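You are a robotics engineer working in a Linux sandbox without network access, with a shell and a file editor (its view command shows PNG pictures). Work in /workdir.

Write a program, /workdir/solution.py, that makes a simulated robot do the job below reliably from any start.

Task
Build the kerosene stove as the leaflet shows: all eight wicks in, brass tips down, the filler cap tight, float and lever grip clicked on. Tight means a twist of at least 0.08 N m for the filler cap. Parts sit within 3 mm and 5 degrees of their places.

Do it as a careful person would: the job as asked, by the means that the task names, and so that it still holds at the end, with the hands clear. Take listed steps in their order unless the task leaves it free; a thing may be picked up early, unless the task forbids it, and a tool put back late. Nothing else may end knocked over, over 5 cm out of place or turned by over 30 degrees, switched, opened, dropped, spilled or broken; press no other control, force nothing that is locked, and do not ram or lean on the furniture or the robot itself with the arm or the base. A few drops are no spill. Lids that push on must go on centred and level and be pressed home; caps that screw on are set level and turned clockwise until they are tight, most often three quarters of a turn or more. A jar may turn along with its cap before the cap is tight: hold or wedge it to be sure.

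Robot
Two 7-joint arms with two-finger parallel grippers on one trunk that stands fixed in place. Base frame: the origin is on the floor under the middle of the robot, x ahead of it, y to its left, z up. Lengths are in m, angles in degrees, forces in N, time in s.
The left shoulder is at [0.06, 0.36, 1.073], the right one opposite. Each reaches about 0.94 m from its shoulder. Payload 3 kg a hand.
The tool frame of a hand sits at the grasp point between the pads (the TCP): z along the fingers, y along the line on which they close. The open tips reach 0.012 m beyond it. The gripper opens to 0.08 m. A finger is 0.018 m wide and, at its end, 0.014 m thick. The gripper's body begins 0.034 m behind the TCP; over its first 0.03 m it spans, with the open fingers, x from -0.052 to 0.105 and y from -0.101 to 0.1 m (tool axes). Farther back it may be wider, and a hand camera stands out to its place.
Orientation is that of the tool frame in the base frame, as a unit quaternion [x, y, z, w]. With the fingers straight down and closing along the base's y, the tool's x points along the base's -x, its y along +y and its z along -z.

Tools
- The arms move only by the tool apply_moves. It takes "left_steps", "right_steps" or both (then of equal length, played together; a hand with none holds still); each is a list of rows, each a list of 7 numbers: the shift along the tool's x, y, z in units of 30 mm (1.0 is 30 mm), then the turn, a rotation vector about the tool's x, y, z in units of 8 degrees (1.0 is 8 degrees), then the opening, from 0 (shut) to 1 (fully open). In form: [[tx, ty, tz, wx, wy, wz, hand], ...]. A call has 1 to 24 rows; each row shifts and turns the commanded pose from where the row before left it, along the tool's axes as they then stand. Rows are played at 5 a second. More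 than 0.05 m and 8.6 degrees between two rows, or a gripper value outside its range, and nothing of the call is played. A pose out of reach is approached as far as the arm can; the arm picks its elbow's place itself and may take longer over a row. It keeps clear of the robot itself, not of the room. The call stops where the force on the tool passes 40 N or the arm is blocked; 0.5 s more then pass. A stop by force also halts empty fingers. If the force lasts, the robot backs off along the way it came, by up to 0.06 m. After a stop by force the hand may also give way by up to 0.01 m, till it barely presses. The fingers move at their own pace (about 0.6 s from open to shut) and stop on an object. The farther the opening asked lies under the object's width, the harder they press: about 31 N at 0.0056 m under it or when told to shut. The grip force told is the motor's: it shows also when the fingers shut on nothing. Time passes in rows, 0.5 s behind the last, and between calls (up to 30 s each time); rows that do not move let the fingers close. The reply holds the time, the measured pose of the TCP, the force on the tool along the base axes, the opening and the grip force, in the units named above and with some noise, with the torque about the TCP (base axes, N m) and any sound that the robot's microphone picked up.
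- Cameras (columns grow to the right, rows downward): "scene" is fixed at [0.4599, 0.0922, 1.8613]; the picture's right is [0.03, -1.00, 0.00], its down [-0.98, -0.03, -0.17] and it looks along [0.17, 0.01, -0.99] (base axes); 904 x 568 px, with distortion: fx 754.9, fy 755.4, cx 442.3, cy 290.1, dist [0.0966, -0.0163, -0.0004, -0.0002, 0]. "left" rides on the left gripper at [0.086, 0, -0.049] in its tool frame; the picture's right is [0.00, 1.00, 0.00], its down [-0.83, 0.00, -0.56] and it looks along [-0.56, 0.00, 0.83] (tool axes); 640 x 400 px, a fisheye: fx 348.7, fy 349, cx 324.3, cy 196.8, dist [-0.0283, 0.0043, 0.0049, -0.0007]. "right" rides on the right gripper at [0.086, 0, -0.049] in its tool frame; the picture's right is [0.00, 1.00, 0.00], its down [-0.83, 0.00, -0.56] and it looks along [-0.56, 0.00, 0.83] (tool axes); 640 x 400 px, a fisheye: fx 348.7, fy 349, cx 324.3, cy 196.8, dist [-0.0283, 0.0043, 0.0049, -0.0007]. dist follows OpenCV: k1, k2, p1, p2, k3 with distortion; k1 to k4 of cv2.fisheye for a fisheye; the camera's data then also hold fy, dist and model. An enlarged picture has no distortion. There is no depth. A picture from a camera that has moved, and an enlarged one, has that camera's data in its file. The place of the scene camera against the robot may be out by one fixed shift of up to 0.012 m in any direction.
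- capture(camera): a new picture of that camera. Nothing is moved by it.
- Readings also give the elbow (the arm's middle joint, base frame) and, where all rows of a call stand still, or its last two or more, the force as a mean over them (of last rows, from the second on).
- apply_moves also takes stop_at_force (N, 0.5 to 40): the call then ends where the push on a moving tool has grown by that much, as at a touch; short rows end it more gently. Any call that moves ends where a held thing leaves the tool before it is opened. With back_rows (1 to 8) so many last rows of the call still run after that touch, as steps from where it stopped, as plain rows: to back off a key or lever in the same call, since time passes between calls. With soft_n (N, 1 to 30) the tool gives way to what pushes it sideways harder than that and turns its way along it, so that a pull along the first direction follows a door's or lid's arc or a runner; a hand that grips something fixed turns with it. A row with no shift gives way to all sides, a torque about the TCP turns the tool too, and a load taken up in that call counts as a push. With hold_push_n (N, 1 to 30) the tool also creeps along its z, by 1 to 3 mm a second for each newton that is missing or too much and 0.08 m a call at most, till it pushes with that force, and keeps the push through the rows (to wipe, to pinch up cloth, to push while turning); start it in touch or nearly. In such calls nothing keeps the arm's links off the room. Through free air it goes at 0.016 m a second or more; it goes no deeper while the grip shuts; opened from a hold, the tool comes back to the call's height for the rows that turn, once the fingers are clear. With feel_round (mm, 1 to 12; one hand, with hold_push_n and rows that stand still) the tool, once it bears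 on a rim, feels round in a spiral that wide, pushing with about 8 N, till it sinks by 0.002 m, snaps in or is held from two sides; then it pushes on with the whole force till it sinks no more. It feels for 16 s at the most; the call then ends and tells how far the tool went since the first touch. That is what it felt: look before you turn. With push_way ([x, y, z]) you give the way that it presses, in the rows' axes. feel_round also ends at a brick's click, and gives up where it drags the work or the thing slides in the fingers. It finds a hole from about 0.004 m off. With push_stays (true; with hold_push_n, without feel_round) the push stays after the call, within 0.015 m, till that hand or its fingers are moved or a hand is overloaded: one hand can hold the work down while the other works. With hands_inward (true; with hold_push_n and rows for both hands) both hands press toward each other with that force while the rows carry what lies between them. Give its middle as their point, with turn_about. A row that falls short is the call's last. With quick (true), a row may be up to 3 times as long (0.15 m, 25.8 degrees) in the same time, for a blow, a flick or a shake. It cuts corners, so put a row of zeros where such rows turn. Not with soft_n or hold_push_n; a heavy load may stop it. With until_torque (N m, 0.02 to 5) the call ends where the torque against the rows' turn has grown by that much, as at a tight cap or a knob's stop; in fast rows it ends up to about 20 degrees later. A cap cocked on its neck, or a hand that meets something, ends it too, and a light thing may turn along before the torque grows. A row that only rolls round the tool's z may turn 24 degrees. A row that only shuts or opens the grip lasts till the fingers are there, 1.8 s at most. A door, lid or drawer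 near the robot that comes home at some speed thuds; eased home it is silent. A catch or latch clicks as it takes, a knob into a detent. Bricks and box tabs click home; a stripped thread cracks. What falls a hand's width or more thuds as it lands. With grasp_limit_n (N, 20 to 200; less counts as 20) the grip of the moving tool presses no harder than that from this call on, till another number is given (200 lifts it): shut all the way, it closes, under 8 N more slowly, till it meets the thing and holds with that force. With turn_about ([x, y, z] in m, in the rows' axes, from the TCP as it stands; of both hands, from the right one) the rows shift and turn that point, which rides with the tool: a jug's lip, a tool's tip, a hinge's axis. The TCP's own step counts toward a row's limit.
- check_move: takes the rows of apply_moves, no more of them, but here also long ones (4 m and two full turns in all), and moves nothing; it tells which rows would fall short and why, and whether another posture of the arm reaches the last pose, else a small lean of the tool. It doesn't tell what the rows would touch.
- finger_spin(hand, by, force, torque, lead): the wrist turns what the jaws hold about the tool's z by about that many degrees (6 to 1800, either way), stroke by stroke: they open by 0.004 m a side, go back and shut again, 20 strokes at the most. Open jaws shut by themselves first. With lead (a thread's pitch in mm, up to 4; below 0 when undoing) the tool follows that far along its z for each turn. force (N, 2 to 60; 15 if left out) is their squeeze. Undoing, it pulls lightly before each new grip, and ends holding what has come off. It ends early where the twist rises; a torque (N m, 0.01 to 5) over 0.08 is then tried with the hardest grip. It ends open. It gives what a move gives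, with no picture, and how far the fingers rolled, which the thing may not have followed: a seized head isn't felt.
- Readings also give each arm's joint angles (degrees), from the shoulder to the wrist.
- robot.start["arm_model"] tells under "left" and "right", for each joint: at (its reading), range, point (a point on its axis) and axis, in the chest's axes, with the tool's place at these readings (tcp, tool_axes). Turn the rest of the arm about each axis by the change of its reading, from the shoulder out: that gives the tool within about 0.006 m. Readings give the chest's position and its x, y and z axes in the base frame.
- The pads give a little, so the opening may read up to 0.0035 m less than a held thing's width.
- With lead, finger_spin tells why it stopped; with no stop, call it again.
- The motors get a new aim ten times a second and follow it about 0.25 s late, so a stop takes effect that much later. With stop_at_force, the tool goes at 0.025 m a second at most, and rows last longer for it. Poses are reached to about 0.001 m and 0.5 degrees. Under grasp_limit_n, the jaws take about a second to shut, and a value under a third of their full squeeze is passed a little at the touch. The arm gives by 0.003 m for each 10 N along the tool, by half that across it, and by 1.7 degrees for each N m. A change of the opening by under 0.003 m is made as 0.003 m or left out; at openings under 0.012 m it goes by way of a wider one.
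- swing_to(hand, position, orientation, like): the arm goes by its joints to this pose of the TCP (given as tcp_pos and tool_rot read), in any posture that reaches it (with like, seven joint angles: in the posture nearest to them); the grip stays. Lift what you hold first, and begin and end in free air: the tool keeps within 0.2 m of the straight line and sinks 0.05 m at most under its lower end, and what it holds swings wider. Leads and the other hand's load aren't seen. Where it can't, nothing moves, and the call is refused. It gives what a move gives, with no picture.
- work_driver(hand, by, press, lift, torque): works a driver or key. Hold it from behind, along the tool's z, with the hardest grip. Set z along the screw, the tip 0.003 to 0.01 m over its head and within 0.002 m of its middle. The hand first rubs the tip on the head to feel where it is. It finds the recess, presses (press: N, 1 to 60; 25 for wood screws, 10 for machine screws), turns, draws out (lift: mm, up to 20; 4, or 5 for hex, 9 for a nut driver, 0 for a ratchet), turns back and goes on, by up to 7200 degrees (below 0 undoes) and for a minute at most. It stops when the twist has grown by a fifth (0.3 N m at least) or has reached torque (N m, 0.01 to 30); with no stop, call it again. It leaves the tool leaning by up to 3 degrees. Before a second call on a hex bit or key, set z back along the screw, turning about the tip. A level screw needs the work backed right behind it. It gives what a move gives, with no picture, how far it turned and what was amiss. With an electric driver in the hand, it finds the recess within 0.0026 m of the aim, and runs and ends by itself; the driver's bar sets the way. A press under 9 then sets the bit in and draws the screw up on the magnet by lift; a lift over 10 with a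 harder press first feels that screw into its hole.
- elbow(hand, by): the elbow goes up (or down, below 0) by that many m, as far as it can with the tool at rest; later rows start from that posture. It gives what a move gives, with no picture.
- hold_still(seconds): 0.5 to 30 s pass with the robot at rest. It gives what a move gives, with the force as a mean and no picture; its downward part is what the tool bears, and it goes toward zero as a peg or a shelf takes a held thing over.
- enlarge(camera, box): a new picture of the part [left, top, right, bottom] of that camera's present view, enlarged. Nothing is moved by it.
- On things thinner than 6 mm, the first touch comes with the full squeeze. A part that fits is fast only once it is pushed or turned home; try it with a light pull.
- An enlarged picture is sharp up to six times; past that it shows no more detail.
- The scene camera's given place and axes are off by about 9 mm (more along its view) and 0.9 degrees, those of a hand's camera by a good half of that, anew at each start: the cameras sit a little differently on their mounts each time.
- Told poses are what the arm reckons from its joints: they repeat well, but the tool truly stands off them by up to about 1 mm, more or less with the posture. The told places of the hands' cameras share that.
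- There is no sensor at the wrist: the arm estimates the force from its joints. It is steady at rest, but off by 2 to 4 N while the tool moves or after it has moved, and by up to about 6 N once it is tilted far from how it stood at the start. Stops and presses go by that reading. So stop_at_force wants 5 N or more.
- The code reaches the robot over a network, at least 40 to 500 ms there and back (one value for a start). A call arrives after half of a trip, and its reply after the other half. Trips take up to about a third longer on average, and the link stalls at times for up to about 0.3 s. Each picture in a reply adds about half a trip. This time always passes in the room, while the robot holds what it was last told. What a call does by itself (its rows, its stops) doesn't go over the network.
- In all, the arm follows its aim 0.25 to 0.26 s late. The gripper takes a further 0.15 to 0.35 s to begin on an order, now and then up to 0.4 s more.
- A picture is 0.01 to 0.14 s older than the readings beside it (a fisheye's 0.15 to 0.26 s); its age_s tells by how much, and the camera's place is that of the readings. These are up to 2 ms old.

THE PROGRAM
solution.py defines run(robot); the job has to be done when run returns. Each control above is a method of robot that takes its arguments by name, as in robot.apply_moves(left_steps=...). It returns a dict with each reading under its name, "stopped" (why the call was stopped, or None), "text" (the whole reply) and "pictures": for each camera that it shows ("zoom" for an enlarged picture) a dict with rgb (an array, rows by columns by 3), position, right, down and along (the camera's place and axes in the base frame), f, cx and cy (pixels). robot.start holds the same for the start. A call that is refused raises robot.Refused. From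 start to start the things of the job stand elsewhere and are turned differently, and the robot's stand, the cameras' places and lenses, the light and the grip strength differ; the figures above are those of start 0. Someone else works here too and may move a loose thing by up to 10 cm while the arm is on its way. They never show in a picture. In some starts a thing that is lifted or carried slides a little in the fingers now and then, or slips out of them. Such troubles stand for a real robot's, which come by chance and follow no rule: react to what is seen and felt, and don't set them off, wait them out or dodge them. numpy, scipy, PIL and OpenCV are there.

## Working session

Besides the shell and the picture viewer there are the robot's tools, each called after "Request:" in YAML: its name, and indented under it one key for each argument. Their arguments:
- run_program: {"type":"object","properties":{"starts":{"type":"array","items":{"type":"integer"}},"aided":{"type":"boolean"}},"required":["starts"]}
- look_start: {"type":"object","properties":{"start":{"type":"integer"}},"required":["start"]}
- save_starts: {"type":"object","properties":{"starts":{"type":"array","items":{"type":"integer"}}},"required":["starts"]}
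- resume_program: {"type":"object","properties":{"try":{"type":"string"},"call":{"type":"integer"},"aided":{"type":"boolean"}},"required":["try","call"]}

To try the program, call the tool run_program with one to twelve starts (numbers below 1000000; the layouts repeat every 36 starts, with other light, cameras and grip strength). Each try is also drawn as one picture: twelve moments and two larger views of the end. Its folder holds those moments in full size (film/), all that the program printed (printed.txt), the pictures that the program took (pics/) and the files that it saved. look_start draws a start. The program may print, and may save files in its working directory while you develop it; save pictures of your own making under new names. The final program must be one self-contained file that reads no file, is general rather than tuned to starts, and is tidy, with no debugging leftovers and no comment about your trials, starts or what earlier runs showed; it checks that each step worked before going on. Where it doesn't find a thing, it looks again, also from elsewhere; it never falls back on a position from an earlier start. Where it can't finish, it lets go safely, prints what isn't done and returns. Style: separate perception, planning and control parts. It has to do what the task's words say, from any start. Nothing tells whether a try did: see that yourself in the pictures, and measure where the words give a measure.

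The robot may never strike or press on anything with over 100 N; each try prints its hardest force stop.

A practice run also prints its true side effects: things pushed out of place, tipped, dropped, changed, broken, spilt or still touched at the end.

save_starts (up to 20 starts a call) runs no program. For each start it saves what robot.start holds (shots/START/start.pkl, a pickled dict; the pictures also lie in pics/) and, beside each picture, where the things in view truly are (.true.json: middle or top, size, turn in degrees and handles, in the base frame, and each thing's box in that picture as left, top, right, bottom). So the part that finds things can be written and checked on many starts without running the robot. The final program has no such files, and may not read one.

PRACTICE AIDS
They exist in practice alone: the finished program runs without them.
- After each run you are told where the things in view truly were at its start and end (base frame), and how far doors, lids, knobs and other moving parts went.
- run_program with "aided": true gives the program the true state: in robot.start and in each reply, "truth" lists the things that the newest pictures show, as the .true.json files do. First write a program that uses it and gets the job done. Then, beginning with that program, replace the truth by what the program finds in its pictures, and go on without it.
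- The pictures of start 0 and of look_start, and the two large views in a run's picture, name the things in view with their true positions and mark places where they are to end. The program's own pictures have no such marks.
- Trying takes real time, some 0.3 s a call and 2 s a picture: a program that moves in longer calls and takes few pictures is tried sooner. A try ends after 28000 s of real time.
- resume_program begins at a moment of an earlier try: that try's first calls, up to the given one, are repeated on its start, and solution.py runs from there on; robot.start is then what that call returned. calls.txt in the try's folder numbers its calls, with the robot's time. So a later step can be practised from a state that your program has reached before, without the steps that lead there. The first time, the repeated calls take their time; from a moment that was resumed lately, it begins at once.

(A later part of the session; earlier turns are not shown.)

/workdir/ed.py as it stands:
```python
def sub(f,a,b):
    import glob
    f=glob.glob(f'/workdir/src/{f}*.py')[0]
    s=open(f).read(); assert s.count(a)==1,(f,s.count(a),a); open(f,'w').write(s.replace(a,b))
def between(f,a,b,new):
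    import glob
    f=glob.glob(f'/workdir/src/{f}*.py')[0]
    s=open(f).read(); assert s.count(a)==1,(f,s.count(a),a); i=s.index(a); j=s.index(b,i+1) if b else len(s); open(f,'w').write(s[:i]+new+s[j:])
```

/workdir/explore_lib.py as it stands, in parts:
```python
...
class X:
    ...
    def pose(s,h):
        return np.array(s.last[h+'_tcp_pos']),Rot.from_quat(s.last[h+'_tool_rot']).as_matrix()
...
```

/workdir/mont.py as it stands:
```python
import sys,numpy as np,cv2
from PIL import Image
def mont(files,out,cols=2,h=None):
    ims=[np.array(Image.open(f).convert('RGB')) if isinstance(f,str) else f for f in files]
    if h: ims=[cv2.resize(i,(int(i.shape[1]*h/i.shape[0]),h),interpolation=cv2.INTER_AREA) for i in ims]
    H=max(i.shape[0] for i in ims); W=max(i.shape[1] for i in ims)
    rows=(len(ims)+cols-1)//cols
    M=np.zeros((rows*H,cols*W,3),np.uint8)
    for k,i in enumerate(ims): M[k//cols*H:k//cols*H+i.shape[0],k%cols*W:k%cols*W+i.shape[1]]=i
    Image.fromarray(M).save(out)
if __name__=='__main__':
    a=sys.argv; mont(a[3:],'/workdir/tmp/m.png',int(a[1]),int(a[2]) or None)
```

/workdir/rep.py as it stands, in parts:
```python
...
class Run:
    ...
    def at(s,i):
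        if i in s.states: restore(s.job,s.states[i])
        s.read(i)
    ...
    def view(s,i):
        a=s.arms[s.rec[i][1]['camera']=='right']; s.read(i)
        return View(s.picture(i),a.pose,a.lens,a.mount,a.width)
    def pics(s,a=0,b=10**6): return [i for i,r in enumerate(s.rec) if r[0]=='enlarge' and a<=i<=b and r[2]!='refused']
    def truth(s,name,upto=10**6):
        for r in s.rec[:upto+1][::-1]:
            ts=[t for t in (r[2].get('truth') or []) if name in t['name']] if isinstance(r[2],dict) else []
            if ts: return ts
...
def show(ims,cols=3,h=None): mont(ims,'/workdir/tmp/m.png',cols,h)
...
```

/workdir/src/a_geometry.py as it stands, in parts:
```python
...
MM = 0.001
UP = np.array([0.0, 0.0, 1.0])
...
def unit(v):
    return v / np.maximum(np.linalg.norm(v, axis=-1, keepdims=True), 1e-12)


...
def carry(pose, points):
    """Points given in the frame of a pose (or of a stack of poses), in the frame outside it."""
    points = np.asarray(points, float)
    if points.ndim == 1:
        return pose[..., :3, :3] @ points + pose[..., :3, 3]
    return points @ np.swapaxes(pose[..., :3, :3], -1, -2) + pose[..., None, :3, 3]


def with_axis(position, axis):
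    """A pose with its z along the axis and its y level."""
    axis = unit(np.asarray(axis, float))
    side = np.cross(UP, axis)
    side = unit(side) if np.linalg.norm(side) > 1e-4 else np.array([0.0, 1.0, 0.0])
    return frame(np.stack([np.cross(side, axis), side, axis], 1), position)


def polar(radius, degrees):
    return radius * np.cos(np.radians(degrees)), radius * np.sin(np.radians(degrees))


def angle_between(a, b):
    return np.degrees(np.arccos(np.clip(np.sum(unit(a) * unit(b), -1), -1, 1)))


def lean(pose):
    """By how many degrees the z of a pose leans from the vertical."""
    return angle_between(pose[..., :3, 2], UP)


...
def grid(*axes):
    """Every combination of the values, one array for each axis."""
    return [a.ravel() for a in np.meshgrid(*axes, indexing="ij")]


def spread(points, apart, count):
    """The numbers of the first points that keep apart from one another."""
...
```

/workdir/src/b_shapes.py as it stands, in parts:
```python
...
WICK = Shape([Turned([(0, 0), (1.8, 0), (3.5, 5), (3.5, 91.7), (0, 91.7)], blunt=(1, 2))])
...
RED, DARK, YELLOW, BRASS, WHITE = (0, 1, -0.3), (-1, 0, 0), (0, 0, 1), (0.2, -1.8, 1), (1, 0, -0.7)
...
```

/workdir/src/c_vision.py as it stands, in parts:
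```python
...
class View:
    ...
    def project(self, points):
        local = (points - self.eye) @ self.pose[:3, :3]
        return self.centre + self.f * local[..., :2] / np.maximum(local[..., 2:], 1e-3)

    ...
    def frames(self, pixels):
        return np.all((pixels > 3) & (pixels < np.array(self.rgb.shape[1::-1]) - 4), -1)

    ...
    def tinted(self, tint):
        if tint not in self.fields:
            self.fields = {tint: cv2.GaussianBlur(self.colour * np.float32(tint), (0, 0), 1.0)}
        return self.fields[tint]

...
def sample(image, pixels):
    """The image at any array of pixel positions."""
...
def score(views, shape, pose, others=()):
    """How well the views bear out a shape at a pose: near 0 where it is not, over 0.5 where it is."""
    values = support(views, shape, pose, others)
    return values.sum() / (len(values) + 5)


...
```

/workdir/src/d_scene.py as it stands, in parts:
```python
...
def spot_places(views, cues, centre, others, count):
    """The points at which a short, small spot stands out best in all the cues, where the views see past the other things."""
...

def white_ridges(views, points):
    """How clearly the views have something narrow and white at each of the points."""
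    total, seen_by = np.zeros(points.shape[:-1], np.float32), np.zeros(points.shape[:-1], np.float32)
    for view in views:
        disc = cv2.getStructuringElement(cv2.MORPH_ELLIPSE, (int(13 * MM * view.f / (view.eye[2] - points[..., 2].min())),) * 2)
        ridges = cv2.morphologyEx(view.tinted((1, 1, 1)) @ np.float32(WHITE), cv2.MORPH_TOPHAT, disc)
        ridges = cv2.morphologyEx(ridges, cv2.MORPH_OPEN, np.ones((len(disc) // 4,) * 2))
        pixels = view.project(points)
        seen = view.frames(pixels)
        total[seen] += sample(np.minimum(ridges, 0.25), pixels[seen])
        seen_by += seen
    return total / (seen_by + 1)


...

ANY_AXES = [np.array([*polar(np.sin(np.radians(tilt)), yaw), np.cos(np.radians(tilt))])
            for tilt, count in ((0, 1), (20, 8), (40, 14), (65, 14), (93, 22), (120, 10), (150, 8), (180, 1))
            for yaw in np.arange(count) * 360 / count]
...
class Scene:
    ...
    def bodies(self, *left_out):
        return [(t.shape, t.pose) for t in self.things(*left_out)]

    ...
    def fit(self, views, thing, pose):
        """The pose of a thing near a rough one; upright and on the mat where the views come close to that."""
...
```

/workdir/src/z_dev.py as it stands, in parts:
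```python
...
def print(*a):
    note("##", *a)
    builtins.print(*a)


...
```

```bash
cd /workdir && cat src/f_planner.py
```

```text
Option = namedtuple("Option", "cost arm pose joints index")
Transfer = namedtuple("Transfer", "cost arm part source pick grasp target final", defaults=[False])
Shove = namedtuple("Shove", "cost arm part start move width")
TILTS = {side * tilt for side in (1, -1) for tilt in (0, 10, 20, 27, 34, 40, 44, 48, 54, 62, 70, 80, 90, 105, 120, 135, 150)}
HEADROOM, PUSH_GAP = 0.06, 4 * MM
HAND_SKIN = np.vstack([PALM.skin(12 * MM), WRIST.skin(14 * MM)])


def rest_pose(hand):
    """Out of the other arm's way, with the camera turned toward the middle of the table."""
    side = 1 if hand == "left" else -1
    return shift(0.44, 0.46 * side, 1.09) @ hand_down(180 - 60 * side, -28)


def grasps(part, tilt, low, upright):
    """Poses of the tool in a part's frame, with the fingers `tilt` degrees off its axis.

    Unless the part is upright they close along its y."""
    kind = part.kind
    spin, side = grid(np.arange(0, 360, 10) if upright else (0, 180), (1, -1) if kind.wall else (1,))
    if kind.sides:
        along_rib = (spin + 90 * side) % (360 // kind.sides) == 0
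        spin, side = spin[along_rib], side[along_rib]
    height = low * MM + PAD_HALF * np.abs(polar(1, tilt)).sum()
    return turn("z", spin) @ shift(0, side * kind.wall * MM, height) @ hand_down(0, tilt) @ shift(z=-PAD_MIDDLE)


def ways_to_hold(part, source, target):
    """The ways of holding a part that is to go from one pose to another, the best first: each a cost and grasps."""
    lows = part.kind.lows if lean(source) < 150 else [part.shape.height / MM - 27]
    ways = [(k, grasps(part, tilt, low, lean(source) < 10)) for tilt in TILTS for k, low in enumerate(lows)]
    if part.small and min(lean(source), lean(target)) > 60:
        end_to_end = turn("y", 90) @ turn("z", [90, -90]) @ shift(z=-PAD_MIDDLE)
        ways += [(0.5, frame(position=part.shape.middle) @ turn("z", tilt) @ end_to_end) for tilt in (0, 12, -12, 24, -24)]
    ways = [(cost, held[(slant(source @ held) < 65) & (slant(target @ held) < 92)]) for cost, held in ways]
    return sorted(((cost + (slant(source @ held) + slant(target @ held)).min() / 50, held) for cost, held in ways if len(held)),
                  key=lambda way: way[0])


def slant(tool):
    """By how many degrees the fingers point off straight down."""
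    return 180 - lean(tool)


def thickness(part, grasp, play=0.0):
    """A part's thickness between the pads when it is held so, with some play (mm) added."""
    return (part.shape.height if abs(grasp[2, 1]) > 0.7 else part.kind.width * MM) + play * MM


def jaws_round(part, grasp, play):
    """The room that the fingers take while they shut on a part from that much play (mm)."""
    return fingers(thickness(part, grasp, play), play * MM)


def pushes(skin, way, width, side):
    """Poses of the tool just behind a thing that is to be pushed toward the heading `way`, and their costs.

    It is pushed by the finger on that `side`, or by both where that is 0."""
    rolls = side * np.array([0, 10, 20, 28]) if side else (-24, -16, -8, 0, 8, 16, 24)
    face, tilt, roll, height = grid((0, 90, 180, 270), (-20, -10, 0, 12, 24, 36, 42, 48), rolls, (0.1, 0.45))
    turns, ahead = hand_down(face, tilt) @ turn("x", roll), carry(turn("z", -way), skin)
    tips = np.vstack([block.skin(4 * MM) for block in fingers(width).solids[::4] if side * block.pose[1, 3] >= 0])
    tips = carry(turns, tips)
    z = ahead[:, 2].min() + np.maximum(height * np.ptp(ahead[:, 2]), 2 * MM) - tips[..., 2].min(1)
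    touching = tips[..., 2] + z[:, None] < ahead[:, 2].max()
    x = ahead[:, 0].min() - PUSH_GAP - np.where(touching, tips[..., 0], -1).max(1)
    y = (ahead[:, 1].min() + ahead[:, 1].max()) / 2 - (tips[..., 1] * touching).sum(1) / touching.sum(1)
    return turn("z", way) @ shift(x, y, z) @ turns, np.abs(tilt) / 40 + np.abs(roll) / 20 + 2 * height + 0.5 * abs(side)


def inside_mat(points, overhang=0):
    """How far inside the mat's edge points lie that are given in its frame."""
    return np.min(MAT.solids[0].half[:2] + [0, overhang] - np.abs(points[:, :2]), 1)


def as_source(part):
    """The poses that a part may be said to have: a round one that is not upright has its y level."""
    if not part.round or lean(part.pose) < 10:
        return part.pose[None]
    return with_axis(part.pose[:3, 3], part.pose[:3, 2]) @ turn("z", np.arange(0, 180, 10) if lean(part.pose) > 170 else [0])


def on_its_side(shape):
    """The pose in which a round thing lies along x, with its middle over the origin."""
    skin, poses = shape.skin(), turn("y", np.arange(80, 100.1)) @ frame(position=-shape.middle)
    depths = -carry(poses, skin)[..., 2].min(1)
    return raised(poses[np.argmin(depths)], depths.min())


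def seatings(part, seat):
    """The poses over its seat in which a part may be let go, and their costs."""
    drop, spin = grid(range(len(part.kind.drops)), np.arange(0, 360, 10 if part.round else 360 / part.kind.sides))
    return seat @ shift(z=np.array(part.kind.drops)[drop] * MM) @ turn("z", spin), 0.5 * drop


class Planner:
    """Chooses hands, grasps, viewpoints and routes that keep clear of everything in the scene."""

    def __init__(self, scene, arms):
        self.scene, self.arms = scene, arms
        self.shunned, self.dead_ends = [], []
        self.resting = {a: a.kinematics.bones(a.kinematics.solve(rest_pose(a.hand)[None])[0])[0] for a in arms}

    def crowding(self, poses, jaws, thing=None, held=False, room=1 * MM):
        """The cost of standing at each pose for being near things: infinite where the hand would touch one.

        The fingers may touch `thing`; the rest of the hand only if the thing is held and so moves along."""
        costs, fingertips = np.zeros(len(poses)), jaws.skin(4 * MM)
        for skin, pillars, least, span, weight in (
                (HAND_SKIN, self.scene.pillars(thing if held else None), room + 3.5 * MM, 25 * MM, 3),
                (fingertips, self.scene.obstacles(thing), room, 7 * MM, 1.5),
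                (fingertips, self.scene.ground(), 0.8 * room, 1 * MM, 0)):
            free = np.isfinite(costs)
            gaps = gaps_at(poses[free], skin, pillars, least, least + span)
            costs[free] += np.where(gaps >= least, weight * (1 - (gaps - least) / span) ** 2, np.inf)
        return costs

    def blocked(self, eyes, targets, *ignored):
        """Which of the eyes have something between them and their targets."""
        lines = targets[..., None, :] + np.linspace(0.04, 0.8, 40)[:, None] * (eyes - targets)[:, None]
        return clearance(lines, self.scene.obstacles(*ignored), 2 * MM) < 1.5 * MM

    def working(self, poses, jaws, part, held=False):
        """The cost of each pose for working on a part: crowding, and loose things in the camera's way just above it."""
        costs, scene = self.crowding(poses, jaws, part, held), self.scene
        free = np.isfinite(costs)
        eyes = carry(raised(poses[free], 0.025), self.arms[0].lens[:3, 3])
        costs[free] += 4 * self.blocked(eyes, poses[free, :3, 3], part, scene.tank, *[p for p in scene.parts if p.fitted])
        return costs

    def cheapest(self, arm, poses, costs, joints=None, headroom=0.0):
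        """The pose that suits an arm best, coming from the given joint angles, or None."""
        for shunned_arm, pose in self.shunned:
            alike = np.linalg.norm((poses - pose)[:, :3] * [0.1, 0.1, 0.1, 1], axis=(1, 2)) < 0.05
            costs = costs + 6 * alike * (shunned_arm is arm)
        usable = np.flatnonzero(np.isfinite(costs))
        if not len(usable):
            return None
        angles, strain = arm.kinematics.solve(poses[usable])
        if headroom:
            strain = np.maximum(strain, arm.kinematics.solve(raised(poses[usable], headroom))[1])
        bones = arm.kinematics.bones(angles)
        other = np.vstack([b for a, b in self.resting.items() if a is not arm])
        apart = np.linalg.norm(bones[:, :, None] - other, axis=3).min((1, 2))
        total = costs[usable] + strain + np.abs(angles - (arm.joints if joints is None else joints)).max(1) / 250
        total[(apart < 0.24) | (clearance(bones[:, :8], self.scene.pillars(), 0.1) < 0.08)] = np.inf
        best = np.argmin(total)
        if not np.isfinite(total[best]):
            return None
        return Option(total[best], arm, poses[usable[best]], angles[best], usable[best])

    def viewpoint(self, target, distance, angle, arms=None, unlike=(), ignored=()):
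        """A pose from which a camera sees the target `angle` degrees off the vertical, and not from the ways
        in `unlike`; None if no hand can."""
        yaw, tilt, aside = grid(np.arange(0, 360, 15), (34, 22, 10, -2, -14), (-18, -6, 6))
        options = []
        for arm in arms or self.arms:
            turned = hand_down(yaw, tilt) @ arm.lens
            sight = (turned @ turn("x", -aside))[:, :3, 2]
            poses = frame(turned[:, :3, :3], target - distance * sight) @ inverse(arm.lens)
            costs = self.crowding(poses, fingers(arm.width), room=15 * MM) + np.abs(angle_between(sight, -UP) - angle) / 12
            costs += 4 * self.blocked(target - distance * sight, target, *ignored) + np.abs(aside) / 40
            for way in unlike:
                costs += np.maximum(1.4 * angle - angle_between(sight, way), 0) / 10
            options.append(self.cheapest(arm, poses, costs))
        return best_of(options)

    def picks(self, part, sources, held):
        """Poses of the tool for taking a part at each of the sources by each of the grasps, and their costs."""
        poses, jaws = (sources[:, None] @ held).reshape(-1, 4, 4), jaws_round(part, held[0], part.kind.play[0])
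        tips, lifted, sunk = jaws.skin(6 * MM), np.zeros(len(poses)), np.ones(len(poses), bool)
        beneath = self.scene.ground() if lean(sources[0]) < 60 else self.scene.pillars(part)
        deepest = PAD_HALF * np.abs(polar(1, slant(poses))).sum(0)
        while sunk.any():
            sunk[sunk] = clearance(carry(poses[sunk], tips), beneath, 2 * MM) < 1.2 * MM
            sunk &= lifted < deepest - 2.2 * MM
            poses[sunk], lifted[sunk] = raised(poses[sunk], 0.5 * MM), lifted[sunk] + 0.5 * MM
        return poses, lifted / (4 * MM) + self.working(poses, jaws, part)

    def can_take(self, part):
        sources = as_source(part)
        return any(np.isfinite(self.picks(part, sources, held)[1]).any() for _, held in ways_to_hold(part, *sources[[0, 0]]))

    def placing(self, arm, part, grasp, targets, costs, joints=None):
        """The best pose of the tool for setting down a part that it holds so, at one of the targets; or None."""
        poses, jaws = targets @ grasp, jaws_round(part, grasp, part.kind.play[1])
        return self.cheapest(arm, poses, costs + self.working(poses, jaws, part, held=True), joints, HEADROOM)

    def transfer(self, part, sources, targets, costs):
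        """The best way of taking a part from one of the sources to one of the targets, or None."""
        best = None
        for base, held in ways_to_hold(part, sources[0], targets[0]):
            if best and best.cost < base + 1.5:
                break
            arms = [arm for arm in self.arms if len(sources) == 1 or self.placing(arm, part, held[0], targets, costs)]
            poses, pick_costs = self.picks(part, sources, held) if arms else (None, None)
            for arm in arms:
                pick = self.cheapest(arm, poses, base + pick_costs, headroom=HEADROOM)
                if pick and not (best and best.cost < pick.cost):
                    source = sources[pick.index // len(held)]
                    grasp = inverse(source) @ pick.pose
                    put = self.placing(arm, part, grasp, targets, costs, pick.joints)
                    if put:
                        best = best_of([best, Transfer(pick.cost + put.cost, arm, part, source, pick.pose, grasp,
                                                       targets[put.index])])
        return best

    def free_spots(self, part, margin):
        """Points on the mat where a part has that margin all round, and how much room each has."""
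        spots = np.stack(grid(np.arange(-0.15, 0.151, 0.01), np.arange(-0.465, 0.466, 0.015), [0]), 1)
        overhang = 0.08 if part.kind.sides else 0      # three legs stand firm across the mat's end
        spots = carry(self.scene.mat.pose, spots[inside_mat(spots, overhang) > max(0.5 * part.shape.radius, 0.03)])
        room = clearance(spots[:, None], self.scene.obstacles(part), 0.15)
        for other in self.scene.things(part):
            room = np.minimum(room, np.linalg.norm((spots - other.middle)[:, :2], axis=1) - other.shape.radius)
        free = room > (part.shape.radius if lean(part.pose) < 60 else part.shape.size) + margin
        return spots[free], room[free]

    def resting_places(self, part):
        """Poses in which a part can be laid down in the open, on its side unless it stands the right way up."""
        spots, room = self.free_spots(part, 15 * MM)
        spots = spots[np.argsort(0.05 * np.linalg.norm(spots - self.scene.tank.pose[:3, 3], axis=1) - room)]
        turns = turn("z", np.arange(0, 360, 20)) @ on_its_side(part.shape) if lean(part.pose) > 60 else np.eye(4)
        return (frame(position=spots[spread(spots, 0.045, 16), None]) @ turns).reshape(-1, 4, 4)

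    def seat_is_free(self, part):
        scene = self.scene
        loose = scene.obstacles(part, scene.tank, *[other for other in scene.parts if other.fitted])
        return clearance(carry(scene.seat(part), part.shape.skin()), loose, 4 * MM) > 3 * MM

    def toward_seat(self, part):
        """The transfer of a part to its seat, or else to a place from which it can get there; or None."""
        if lean(part.pose) > 150:
            places = self.resting_places(part)
            return self.transfer(part, as_source(part), raised(places, 4 * MM), 0) if len(places) else None
        if not self.seat_is_free(part):
            return None
        seats = seatings(part, self.scene.seat(part))
        direct = self.transfer(part, as_source(part), *seats)
        if (not direct or direct.cost > 9) and self.can_take(part):
            places = self.resting_places(part)
            for _ in range(3):
                onward = self.transfer(part, places, *seats) if len(places) else None
                if onward is None or direct and direct.cost < onward.cost + 2:
                    break
                spins = turn("z", np.arange(0, 360, 10) if lean(onward.source) < 10 else [0])
                first = self.transfer(part, as_source(part), raised(onward.source, 1 * MM) @ spins, 0)
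                if first:
                    return first
                places = places[np.abs(places - onward.source).max((1, 2)) > 0.06]
        return direct and direct._replace(final=True)

    def out_of_the_way(self, other, busy):
        """The transfer of a standing part to a spot farther from the nearer of the busy points, or None.

        It likes spots far from them and from the small parts that are still loose."""
        spots, room = self.free_spots(other, 12 * MM)
        small = [part.middle for part in self.scene.things(other) if part.small and not part.fitted]
        distances = np.linalg.norm((np.vstack([other.middle, spots])[:, None] - [*busy, *small])[..., :2], axis=2)
        now, *then = distances[:, np.argmin(distances[0, :len(busy)])]
        gain = np.minimum(distances[1:].min(1), 0.3) + 0.3 * np.minimum(room - other.shape.radius, 0.05)
        farther = [k for k in np.argsort(-gain) if then[k] > now + 0.025]
        if not farther:
            return None
        best = np.array(farther)[spread(spots[farther], 0.04, 16)]
        targets = frame(position=spots[best, None] + 1.5 * MM * UP) @ turn("z", np.arange(0, 360, 30))
        return self.transfer(other, as_source(other), targets.reshape(-1, 4, 4), np.repeat(40 * (gain[best[0]] - gain[best]), 12))

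    def openness(self, part, points):
        """How much room there is for the hand's body round each point; less where the part was stuck before."""
        radius, angle = grid((0.02, 0.045, 0.07, 0.1), np.arange(0, 360, 20))
        around = points[:, None] * [1, 1, 0] + np.stack([*polar(radius, angle), self.scene.floor + 0.04 + 0 * angle], 1)
        room = (clearance(around[..., None, :], self.scene.obstacles(part), 0.02) / 0.02 * (0.13 - radius)).sum(1)
        return room - sum(np.exp(-np.sum((points - end) ** 2, 1) / 0.035 ** 2) for end in self.dead_ends)

    def shove(self, part):
        """A push with a fingertip that takes a part into more open space, or None."""
        skin, obstacles = carry(part.pose, part.shape.skin(4 * MM)), self.scene.obstacles(part)
        ways, lengths = grid(np.arange(0, 360, 15), (0.02, 0.035, 0.05, 0.07))
        moves = np.stack([*polar(lengths, ways), 0 * ways], 1)
        swept = clearance(skin + np.linspace(0.2, 1, 7)[:, None, None, None] * moves[:, None], obstacles, 2 * MM).min(0)
        inside = inside_mat(carry(inverse(self.scene.mat.pose), part.middle + moves))
        gain = self.openness(part, part.middle + moves) - self.openness(part, part.middle[None])
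        usable = (swept >= clearance(skin, obstacles, 2 * MM) - 0.3 * MM) & (inside > part.shape.size) & (gain > 0.05)
        best = None
        for k in np.flatnonzero(usable)[np.argsort(-gain[usable])]:
            if best and best.cost < 2.5 - 3 * gain[k]:
                break
            for width, side in ((FULL_WIDTH, 1), (FULL_WIDTH, -1), (6 * MM, 0)):
                poses, costs = pushes(skin, ways[k], width, side)
                for share in (0, 1, 0.5, 0.25, 0.75):
                    free = np.isfinite(costs)
                    moved = frame(position=share * (moves[k] + PUSH_GAP * unit(moves[k]))) @ poses[free]
                    costs[free] += self.crowding(moved, fingers(width), part if share else None, held=share > 0) / 5
                for arm in self.arms:
                    push = self.cheapest(arm, poses, costs - 3 * gain[k], headroom=HEADROOM)
                    best = best_of([best, push and Shove(push.cost, arm, part, push.pose, moves[k], width)])
        return best

    def next_move(self, part):
        """The next transfer or shove that gets a part nearer to its seat, if need be by clearing the way; or None."""
        move = self.toward_seat(part)
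        if move:
            return move
        busy = np.array([part.middle, self.scene.seat(part)[:3, 3]])
        gaps = {other: np.linalg.norm((other.middle - busy)[:, :2], axis=1).min() - other.shape.radius
                for other in self.scene.things(part, self.scene.tank, self.scene.rack)
                if not other.fitted and other.shape is not WICK and lean(other.pose) < 10}
        near = [other for other in sorted(gaps, key=gaps.get)[:3] if gaps[other] < 0.13]
        clearings = [move for move in (self.out_of_the_way(other, busy) for other in near) if move]

        def opens(clearing, plan):
            stood, clearing.part.pose = clearing.part.pose, clearing.target
            possible = plan(part)
            clearing.part.pose = stood
            return possible

        move = next((c for c in clearings if opens(c, self.toward_seat)), None)
        if move or not (part.small or lean(part.pose) > 60) or part.pose[2, 3] > self.scene.floor + 0.04:
            return move or next(iter(clearings), None)
        move = self.shove(part) or next((c for c in clearings if opens(c, self.shove)), None)
        if not move:
            self.dead_ends.append(part.middle)
        return move or self.shove(part) or next(iter(clearings), None)

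    def poke(self, part, top):
        """The pose in which the tip of the shut fingers bears on the middle of a part's top; or None."""
        yaw, tilt = grid(np.arange(0, 360, 15), (0, 10, -10, 20, -20, 30, -30, 40))
        poses = frame(position=top) @ hand_down(yaw, tilt) @ shift(PAD_HALF * np.sign(tilt), 0, -TIP)
        costs = self.crowding(poses, fingers(0), part) + np.abs(tilt) / 20
        return best_of([self.cheapest(arm, poses, costs, headroom=HEADROOM) for arm in self.arms])

    def stroke(self, part):
        """The longest clockwise turn for which a hand can hold a part on its seat: the pose to begin in, and the degrees."""
        kind, step, options = part.kind, 5, []
        seat = frame(position=self.scene.seat(part)[:3, 3] + THREAD_LENGTH * UP)
        for tilt in (0, 10, -10, 20, -20):
            poses = seat @ turn("z", np.arange(0, 360, step)) @ grasps(part, tilt, kind.lows[0], True)[0]
            free = np.isfinite(self.crowding(poses, jaws_round(part, np.eye(4), kind.play[1]), part, room=2 * MM))
            for arm in self.arms:
                joints, strain = arm.kinematics.solve(poses)
                smooth = free & (strain < 2) & (np.abs(joints - np.roll(joints, 1, 0)).max(1) < 25)
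                arcs = step * (np.cumprod([np.roll(smooth, k) for k in range(19)], 0).sum(0) - 1)
                option = self.cheapest(arm, poses, np.where(arcs >= 20, abs(tilt) / 5 - arcs / 10, np.inf), headroom=HEADROOM)
                options.append((option, arcs[option.index]) if option else None)
            if any(options):
                return min(filter(None, options), key=lambda entry: entry[0].cost)
        return None, 0

    def hover(self, pose, points, pillars, gap):
        """The pose raised so far that the points, which ride on it, are `gap` clear of the pillars."""
        rises = np.arange(0.01, 0.25, 0.003)
        clear = clearance(carry(raised(pose, rises), points), pillars, 2 * gap) >= gap
        return raised(pose, rises[np.argmax(clear)])

    def route(self, arm, goal, stray=0.0):
        """The ways up, across and down to a goal, as low as the things between allow; None if there are none.

        It also clears the loose parts if they have been moved by up to `stray` since they were seen."""
        start, kinematics = arm.pose, arm.kinematics
        if np.linalg.norm((goal - start)[:2, 3]) < 6 * MM and np.abs(goal - start)[:3, :3].max() < 0.06:
            return None, None, straight(start, goal)
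        skin = np.vstack([HAND_SKIN, fingers(arm.width).skin(6 * MM), arm.cargo()])
        pillars = np.vstack([self.scene.pillars(arm.load), *self.scene.strays(stray, arm.load)])
        for level in min(start[2, 3], goal[2, 3]) + np.arange(0, 0.42, 0.012):
            a, b = (raised(p, max(level - p[2, 3], 0)) for p in (start, goal))
            if clearance(carry(np.array([a, b]), skin), pillars, 0.03).min() < 0.018:
                continue
            ends, strain = kinematics.solve(np.array([a, b]))
            curved = jointwise(kinematics, a, b, ends)
            spin = wrapped(np.diff(heading(curved(np.linspace(0, 1, 40)) @ turn("z", 90)))).sum()
            for way in (straight(a, b, spin), curved):
                poses = paced(way, 0.02)
                if (way is curved or kinematics.solve(poses)[1].max() < min(strain.max(), 3) + 0.5) \
                        and clearance(carry(poses, skin), pillars, 0.03).min() >= 0.017:
                    return straight(start, a), way, straight(b, goal)
        return None


def best_of(options):
    return min((o for o in options if o), key=lambda o: o.cost, default=None)
```

```bash
cd /workdir && cat tmp/x.py; cat rep.py; cat tmp/exp.py; cat ed.py; ls runs | tail -30; df -h . | tail -1
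```

```text
from rep import *
import time
R=Run('022_start115'); P=R.pics(417); R.at(416); sc=R.scene
T=R.truth('wick')
W=[p for p in sc.parts if p.name=='wick']
for w in W:
    if min(np.linalg.norm(w.middle-t['centre']) for t in T)>.005: w.pose=None
for V in ([R.view(i) for i in P[-20:-10]],[R.view(i) for i in P[-20:]]):
    t=time.time(); poses=wick_places(V,sc.tank.pose[:3,3],sc.bodies(),8); print(time.time()-t)
    for p in poses:
        m=carry(p,WICK.middle); tt=min(T,key=lambda t:np.linalg.norm(m-t['centre'])); print(m*1e3,round(lean(p)),'err',round(np.linalg.norm(m-tt['centre'])*1e3),tt['tilt'],round(score(V,WICK,p,sc.bodies()),2))
"""Offline access to a run: R=Run('013_start16'); R.at(i) puts the job in its state at call i; R.view(i) is the picture of call i."""
import os; os.environ.setdefault('OMP_NUM_THREADS','1')
import pickle,glob,numpy as np,cv2,sys,types
from mont import mont
g={'OFFLINE':1,'__name__':'sol'}
sys.modules['sol']=types.ModuleType('sol'); g=sys.modules['sol'].__dict__; g['OFFLINE']=1
exec(''.join(open(f).read() for f in sorted(glob.glob('/workdir/src/*.py'))),g)
globals().update({k:v for k,v in g.items() if not k.startswith('_') and k!='print'})
np.set_printoptions(precision=2,suppress=True,linewidth=160)
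Arm.check_hold=lambda self:None
class Run:
    def __init__(s,name):
        s.dir=(glob.glob(f'/workdir/runs/{name}') or sorted(glob.glob(f'/workdir/runs/{name}*')))[0]
        s.rec=pickle.load(open(s.dir+'/rec.pkl','rb'))
        s.states=pickle.load(open(s.dir+'/state.pkl','rb')) if os.path.exists(s.dir+'/state.pkl') else {}
        s.start=s.rec[0][2]; s.Refused=KeyError; s.job=Job(s); s.scene=s.job.scene; s.arms=s.job.arms; s.planner=s.job.planner
    def part(s,name,k=0): return [p for p in all_things(s.scene) if name in p.name][k]
    def read(s,i):
        while not (isinstance(s.rec[i][2],dict) and 'left_tcp_pos' in s.rec[i][2]): i-=1
        for a in s.arms: a.read(s.rec[i][2])
    def at(s,i):
        if i in s.states: restore(s.job,s.states[i])
        s.read(i)
    def picture(s,i):
        p=dict(s.rec[i][2]['pictures']['zoom']); p['rgb']=cv2.imdecode(p['rgb'],-1); return p
    def view(s,i):
        a=s.arms[s.rec[i][1]['camera']=='right']; s.read(i)
        return View(s.picture(i),a.pose,a.lens,a.mount,a.width)
    def pics(s,a=0,b=10**6): return [i for i,r in enumerate(s.rec) if r[0]=='enlarge' and a<=i<=b and r[2]!='refused']
    def truth(s,name,upto=10**6):
        for r in s.rec[:upto+1][::-1]:
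            ts=[t for t in (r[2].get('truth') or []) if name in t['name']] if isinstance(r[2],dict) else []
            if ts: return ts
def overlay(view,items,others=(),scale=1):
    im=cv2.resize(view.rgb,None,fx=scale,fy=scale,interpolation=cv2.INTER_CUBIC).copy()
    for shape,pose in items:
        P,T=visible_edges(view,shape,pose,others)
        for u in view.project(P):
            q=np.round((u+0.5)*scale-0.5).astype(int); im[q[1]:q[1]+2,q[0]:q[0]+2]=(0,255,255)
    return im
def show(ims,cols=3,h=None): mont(ims,'/workdir/tmp/m.png',cols,h)
def both(R,own,wide,near):
    """the views of Lookout.both_views"""
    V=[R.view(own)]; w,n=R.view(wide),R.view(near); arm=R.arms[R.rec[own][1]['camera']=='right']
    for v in (w,n): v.hidden_by += [(fingers(arm.width), arm.pose), (PALM, arm.pose), (WRIST, arm.pose)]
    ok=R.scene.register(w); n.pose[:3,3]=w.eye
    return V+[n] if ok else V
def _run(robot):
    job = resumed(robot, '021_start115', 416)
    fit, scene = job.fitter, job.scene
    scene.parts[2].fitted = True
    for k, share in enumerate((0.0, 0.0, 0.3, 0.55, 0.8, 1.0)):
        while True:
            move = job.next_move()
            try:
                fit.take(move)
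                break
            except Replan:
                pass
        arm, part = move.arm, move.part
        goal = fit.above(arm, move.target @ arm.grasp, 0.014)
        up, across, down = job.planner.route(arm, goal, STRAY)
        if k:
            arm.follow(paced(up, STEADY))
        if share:
            arm.follow(paced(lambda s: across(s * share), FAST))
        arm.load = None
        arm.set_jaws(0.02)
        part.lose()
        note("DROPPED", k, part.last_seen, arm.pose[:3, 3])
        scene.parts.remove(part)
    job.has_bearings = True
    job.withdraw()
    scene.unseen = scene.floor + TALLEST
    views = job.lookout.survey(0) + job.lookout.survey(25)
    note("VIEWS", [v.index for v in views])
def sub(f,a,b):
    import glob
    f=glob.glob(f'/workdir/src/{f}*.py')[0]
    s=open(f).read(); assert s.count(a)==1,(f,s.count(a),a); open(f,'w').write(s.replace(a,b))
def between(f,a,b,new):
    import glob
    f=glob.glob(f'/workdir/src/{f}*.py')[0]
    s=open(f).read(); assert s.count(a)==1,(f,s.count(a),a); i=s.index(a); j=s.index(b,i+1) if b else len(s); open(f,'w').write(s[:i]+new+s[j:])
015_start16
016_start16
017_start16
018_start13
018_start16
019_start37
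019_start38
019_start52
019_start69
020_start73
020_start74
020_start75
020_start76
020_start81
020_start83
020_start90
020_start98
021_start108
021_start110
021_start111
021_start113
021_start114
021_start115
021_start116
021_start118
021_start119
021_start120
021_start121
021_start122
022_start115
/dev/vda        252G  7.5G   74G  10% /
```

```bash
cd /workdir && cat > tmp/y.py <<'E'
from rep import *
R=Run('022_start115'); P=R.pics(417); R.at(416)
V=[R.view(i) for i in P[-20:]]
print(P[-20:],[v.eye for v in V])
show([V[k].rgb for k in (0,1,2,5,6,7)],3)
E
python < tmp/y.py
```

```text
[529, 530, 531, 535, 536, 541, 542, 543, 547, 548, 553, 554, 555, 559, 560, 565, 566, 567, 571, 572] [array([0.58, 0.01, 1.19]), array([0.58, 0.01, 1.19]), array([0.58, 0.01, 1.19]), array([0.67, 0.21, 1.18]), array([0.67, 0.21, 1.18]), array([ 0.67, -0.26,  1.19]), array([ 0.67, -0.26,  1.19]), array([ 0.67, -0.26,  1.19]), array([ 0.67, -0.52,  1.19]), array([ 0.67, -0.52,  1.19]), array([0.62, 0.21, 1.13]), array([0.62, 0.21, 1.13]), array([0.62, 0.21, 1.13]), array([0.46, 0.39, 1.13]), array([0.46, 0.39, 1.13]), array([ 0.56, -0.47,  1.13]), array([ 0.56, -0.47,  1.13]), array([ 0.56, -0.47,  1.13]), array([ 0.46, -0.65,  1.13]), array([ 0.46, -0.65,  1.13])]
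```

View /workdir/tmp/m.png

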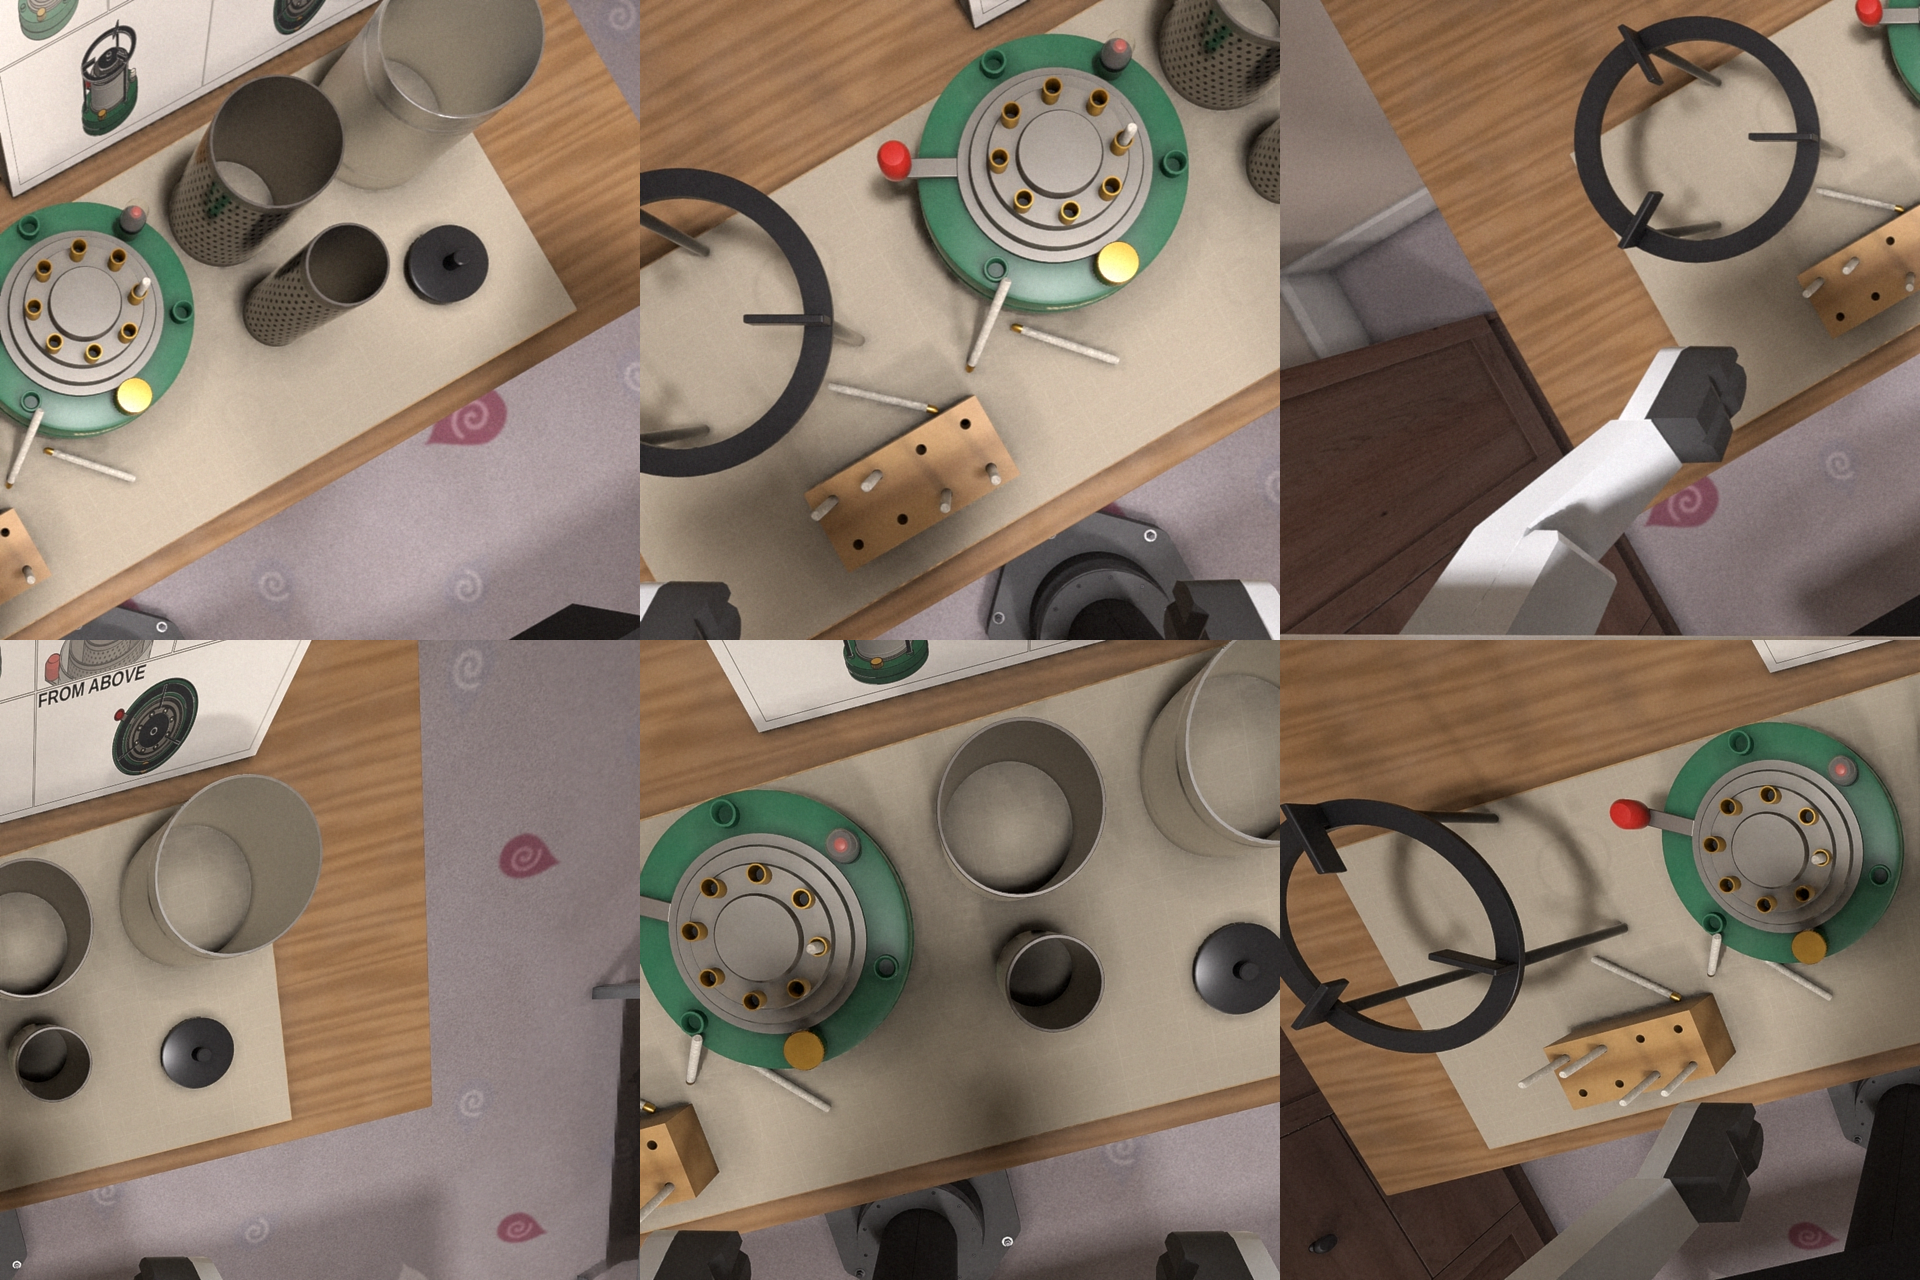

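```bash
cd /workdir && cat > tmp/y.py <<'E'
from rep import *
import time
R=Run('022_start115'); P=R.pics(417); R.at(416); sc=R.scene
T=R.truth('wick')
print([(np.round(np.array(t['centre'])*1e3),t['tilt']) for t in T]); print(T[0])
W=[p for p in sc.parts if p.name=='wick']
for w in W:
    if min(np.linalg.norm(w.middle-t['centre']) for t in T)>.005: w.pose=None
for V in ([R.view(i) for i in P[-20:-10]],[R.view(i) for i in P[-20:]]):
  for cues in ((YELLOW,),(BRASS,YELLOW),(DARK,YELLOW),((0,1,1),)):
    t=time.time(); S=spot_places(V,cues,sc.tank.pose[:3,3],sc.bodies(),8); print(cues,round(time.time()-t,1))
    print([(np.round(s[:2]*1e3).astype(int).tolist(), round(min(np.linalg.norm((s-t['centre'])[:2]) for t in T if t['tilt']>20)*1e3)) for s in S])
E
python < tmp/y.py
```

```text
[(array([613., -32., 783.]), 48), (array([559., 132., 797.]), 0), (array([608.,  67., 755.]), 90), (array([559.,  94., 797.]), 0), (array([521.,  56., 797.]), 0), (array([ 673., -170.,  805.]), 0), (array([521.,  18., 797.]), 0), (array([573., -84., 755.]), 90)]
{'name': 'stove wick', 'centre': [0.613, -0.032, 0.783], 'size': [0.007, 0.007, 0.092], 'yaw': -104.0, 'tilt': 48, 'foot_top_z': [0.749, 0.818]}
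((0, 0, 1),) 2.2
[([577, 34], 46), ([607, -56], 25), ([597, -6], 30), ([774, -74], 167), ([442, -604], 536), ([797, 141], 203), ([517, -721], 640), ([817, -709], 671)]
((0.2, -1.8, 1), (0, 0, 1)) 2.1
[([579, 34], 44), ([604, -56], 26), ([774, -74], 167), ([599, -6], 29), ([794, -126], 204), ([712, -34], 99), ([797, 141], 203), ([674, -326], 263)]
((-1, 0, 0), (0, 0, 1)) 2.2
[([577, 36], 44), ([607, -56], 25), ([599, -6], 29), ([639, -326], 251), ([777, -76], 170), ([794, 136], 199), ([582, -439], 355), ([769, -289], 284)]
((0, 1, 1),) 2.2
[([577, 34], 46), ([607, -56], 25), ([597, -6], 30), ([774, -74], 167), ([794, -126], 204), ([797, 141], 203), ([442, -604], 536), ([517, -721], 640)]
((0, 0, 1),) 4.9
[([577, 34], 46), ([607, -51], 20), ([597, -1], 35), ([774, -74], 167), ([797, 141], 203), ([439, -601], 534), ([797, -124], 205), ([817, -709], 671)]
((0.2, -1.8, 1), (0, 0, 1)) 4.8
[([577, 34], 46), ([607, -51], 20), ([597, -1], 35), ([774, -74], 167), ([794, -124], 203), ([792, -219], 257), ([674, -326], 263), ([712, -34], 99)]
((-1, 0, 0), (0, 0, 1)) 4.9
[([574, 36], 46), ([607, -51], 20), ([599, -4], 31), ([629, -341], 263), ([792, 134], 196), ([657, 196], 138), ([777, -76], 170), ([694, -366], 307)]
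((0, 1, 1),) 4.6
[([577, 34], 46), ([597, -1], 35), ([607, -51], 20), ([774, -74], 167), ([794, -124], 203), ([797, 141], 203), ([792, -219], 257), ([439, -601], 534)]
```

```bash
cd /workdir && cat > tmp/e.py <<'E'
from ed import *
between('d','def white_ridges(','ANY_AXES = ','''def wick_poses(views, tip, count):
    """The likeliest poses of a wick with its brass tip near a point: along them the views have a white streak."""
    x, y, tilt, yaw = grid(*[(-3 * MM, 0, 3 * MM)] * 2, np.arange(18, 94, 3), np.arange(0, 360, 2))
    tips, axes = tip + np.stack([x, y, 0 * x], 1), direction(tilt, yaw)
    lines, streaks = tips + np.linspace(0.01, 0.085, 12)[:, None, None] * axes, np.zeros(len(axes))
    for view in views:
        aside = 6.5 * MM * unit(np.cross(tips - view.eye, axes))
        pixels = view.project(np.array([lines - aside, lines, lines + aside]))
        left, middle, right = sample(view.tinted((1, 1, 1)) @ np.float32(WHITE), pixels)
        streaks += np.sum(np.clip(middle - np.maximum(left, right), 0, 0.15) * view.frames(pixels[1]), 0)
    best = np.argsort(-streaks)[:2000]
    return [with_axis(tips[k] - 4 * MM * axes[k], axes[k]) for k in best[spread(axes[best], 0.1, count)]]


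''')
sub('d','''ANY_AXES = [np.array([*polar(np.sin(np.radians(tilt)), yaw), np.cos(np.radians(tilt))])
''','''ANY_AXES = [direction(tilt, yaw)
''')
sub('a','''def angle_between(a, b):''','''def direction(tilt, yaw):
    """The unit vector that leans from the vertical by `tilt` toward the heading `yaw`."""
    up, out = polar(1, tilt)
    return np.stack([*polar(out, yaw), up], -1)


def angle_between(a, b):''')
E
python < tmp/e.py; cat > tmp/y.py <<'E'
from rep import *
import time
R=Run('022_start115'); P=R.pics(417); R.at(416); sc=R.scene
T=R.truth('wick')
W=[p for p in sc.parts if p.name=='wick']
for w in W:
    if min(np.linalg.norm(w.middle-t['centre']) for t in T)>.005: w.pose=None
w=[w for w in W if w.pose is None][0]
for V in ([R.view(i) for i in P[-20:-10]],[R.view(i) for i in P[-20:]]):
    S=spot_places(V,(YELLOW,),sc.tank.pose[:3,3],sc.bodies(),6)
    for s in S:
        t=time.time(); poses=wick_poses(V,s-6.5*MM*UP,2); print('spot',s*1e3,round(time.time()-t,1))
        for p0 in poses:
            p=sc.fit(V,w,p0); m=carry(p,WICK.middle); tt=min(T,key=lambda t:np.linalg.norm(m-t['centre']))
            print('   ',round(lean(p0)),(carry(p0,WICK.middle)-tt['centre'])*1e3,'->',round(lean(p),1),'err',(m-tt['centre'])*1e3,tt['tilt'],round(sc.score(V,w,p),2),round(time.time()-t,1))
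E
python < tmp/y.py
```

```text
spot [576.76  33.77 759.98] 0.9
    87 [-0.28 -2.17  0.67] -> 91.6 err [ 1.63 -0.78  0.77] 90 0.6 1.6
    81 [-0.58 -2.52  5.02] -> 88.0 err [ 1.92 -0.56  2.09] 90 0.54 2.0
spot [606.76 -56.23 759.98] 0.8
    84 [1.85 0.83 2.85] -> 88.1 err [ 1.38 -1.22  2.73] 90 0.68 1.3
    84 [4.88 1.01 2.85] -> 87.9 err [ 1.38 -1.22  2.73] 90 0.68 1.7
spot [596.76  -6.23 759.98] 0.8
    45 [-1.02  2.45  0.07] -> 47.1 err [ 1.02 -0.78  0.76] 48 0.59 1.2
    51 [ 0.78  0.14 -3.19] -> 47.6 err [ 1.28 -1.08  1.11] 48 0.58 1.7
spot [774.26 -73.73 759.98] 0.8
    48 [ 91.79  62.85 -23.52] -> 49.4 err [ 91.72  64.59 -21.54] 0 0.22 1.2
    54 [ 92.38  62.92 -26.92] -> 52.6 err [ 91.31  65.75 -23.26] 0 0.23 1.7
spot [ 441.76 -603.73  759.98] 0.8
    87 [-204.87 -402.09  -49.33] -> 85.7 err [-203.53 -400.79  -50.61] 0 0.02 1.3
    87 [-207.38 -401.72  -49.33] -> 85.7 err [-207.   -402.12  -49.32] 0 0.0 1.8
spot [796.76 141.27 759.98] 0.8
    33 [173.32  57.87  33.57] -> 33.0 err [175.46  58.24  30.65] 90 0.25 1.2
    18 [181.04  78.5   38.28] -> 18.5 err [180.08  77.49  42.54] 90 0.22 1.7
spot [576.76  33.77 759.98] 1.6
    87 [-0.28 -2.17  0.67] -> 91.8 err [ 1.49 -0.13 -0.28] 90 0.56 3.1
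    81 [-0.58 -2.52  5.02] -> 90.1 err [ 1.62 -0.05  0.03] 90 0.54 4.0
spot [606.76 -51.23 759.98] 1.7
    84 [0.82 0.85 2.85] -> 87.9 err [ 0.69 -0.38  0.47] 90 0.58 2.7
    81 [4.19 1.1  5.02] -> 84.6 err [4.71 2.53 1.7 ] 90 0.47 3.6
spot [596.76  -1.23 759.98] 1.6
    48 [-0.09  3.26 -1.52] -> 48.4 err [ 1.11  0.21 -0.46] 48 0.52 2.6
    48 [-0.69  3.83 -1.52] -> 47.2 err [ 1.68  0.4  -0.42] 48 0.57 3.6
spot [774.26 -73.73 759.98] 1.6
    54 [ 90.49  62.34 -26.92] -> 53.3 err [ 88.65  62.02 -27.19] 0 0.24 2.5
    87 [ 70.3   62.21 -49.33] -> 85.8 err [ 70.71  64.6  -50.98] 0 0.39 3.4
spot [796.76 141.27 759.98] 1.6
    63 [179.01  42.23  17.48] -> 62.9 err [179.63  44.06  15.35] 90 0.22 2.5
    69 [177.12  35.04  13.47] -> 71.9 err [176.42  34.78  14.67] 90 0.17 3.5
spot [ 439.26 -601.23  759.98] 1.6
    93 [-206.17 -400.42  -53.71] -> 95.7 err [-206.52 -399.76  -53.91] 0 0.0 2.6
    72 [-219.77 -392.97  -38.59] -> 71.8 err [-220.04 -395.21  -37.89] 0 0.13 3.4
```

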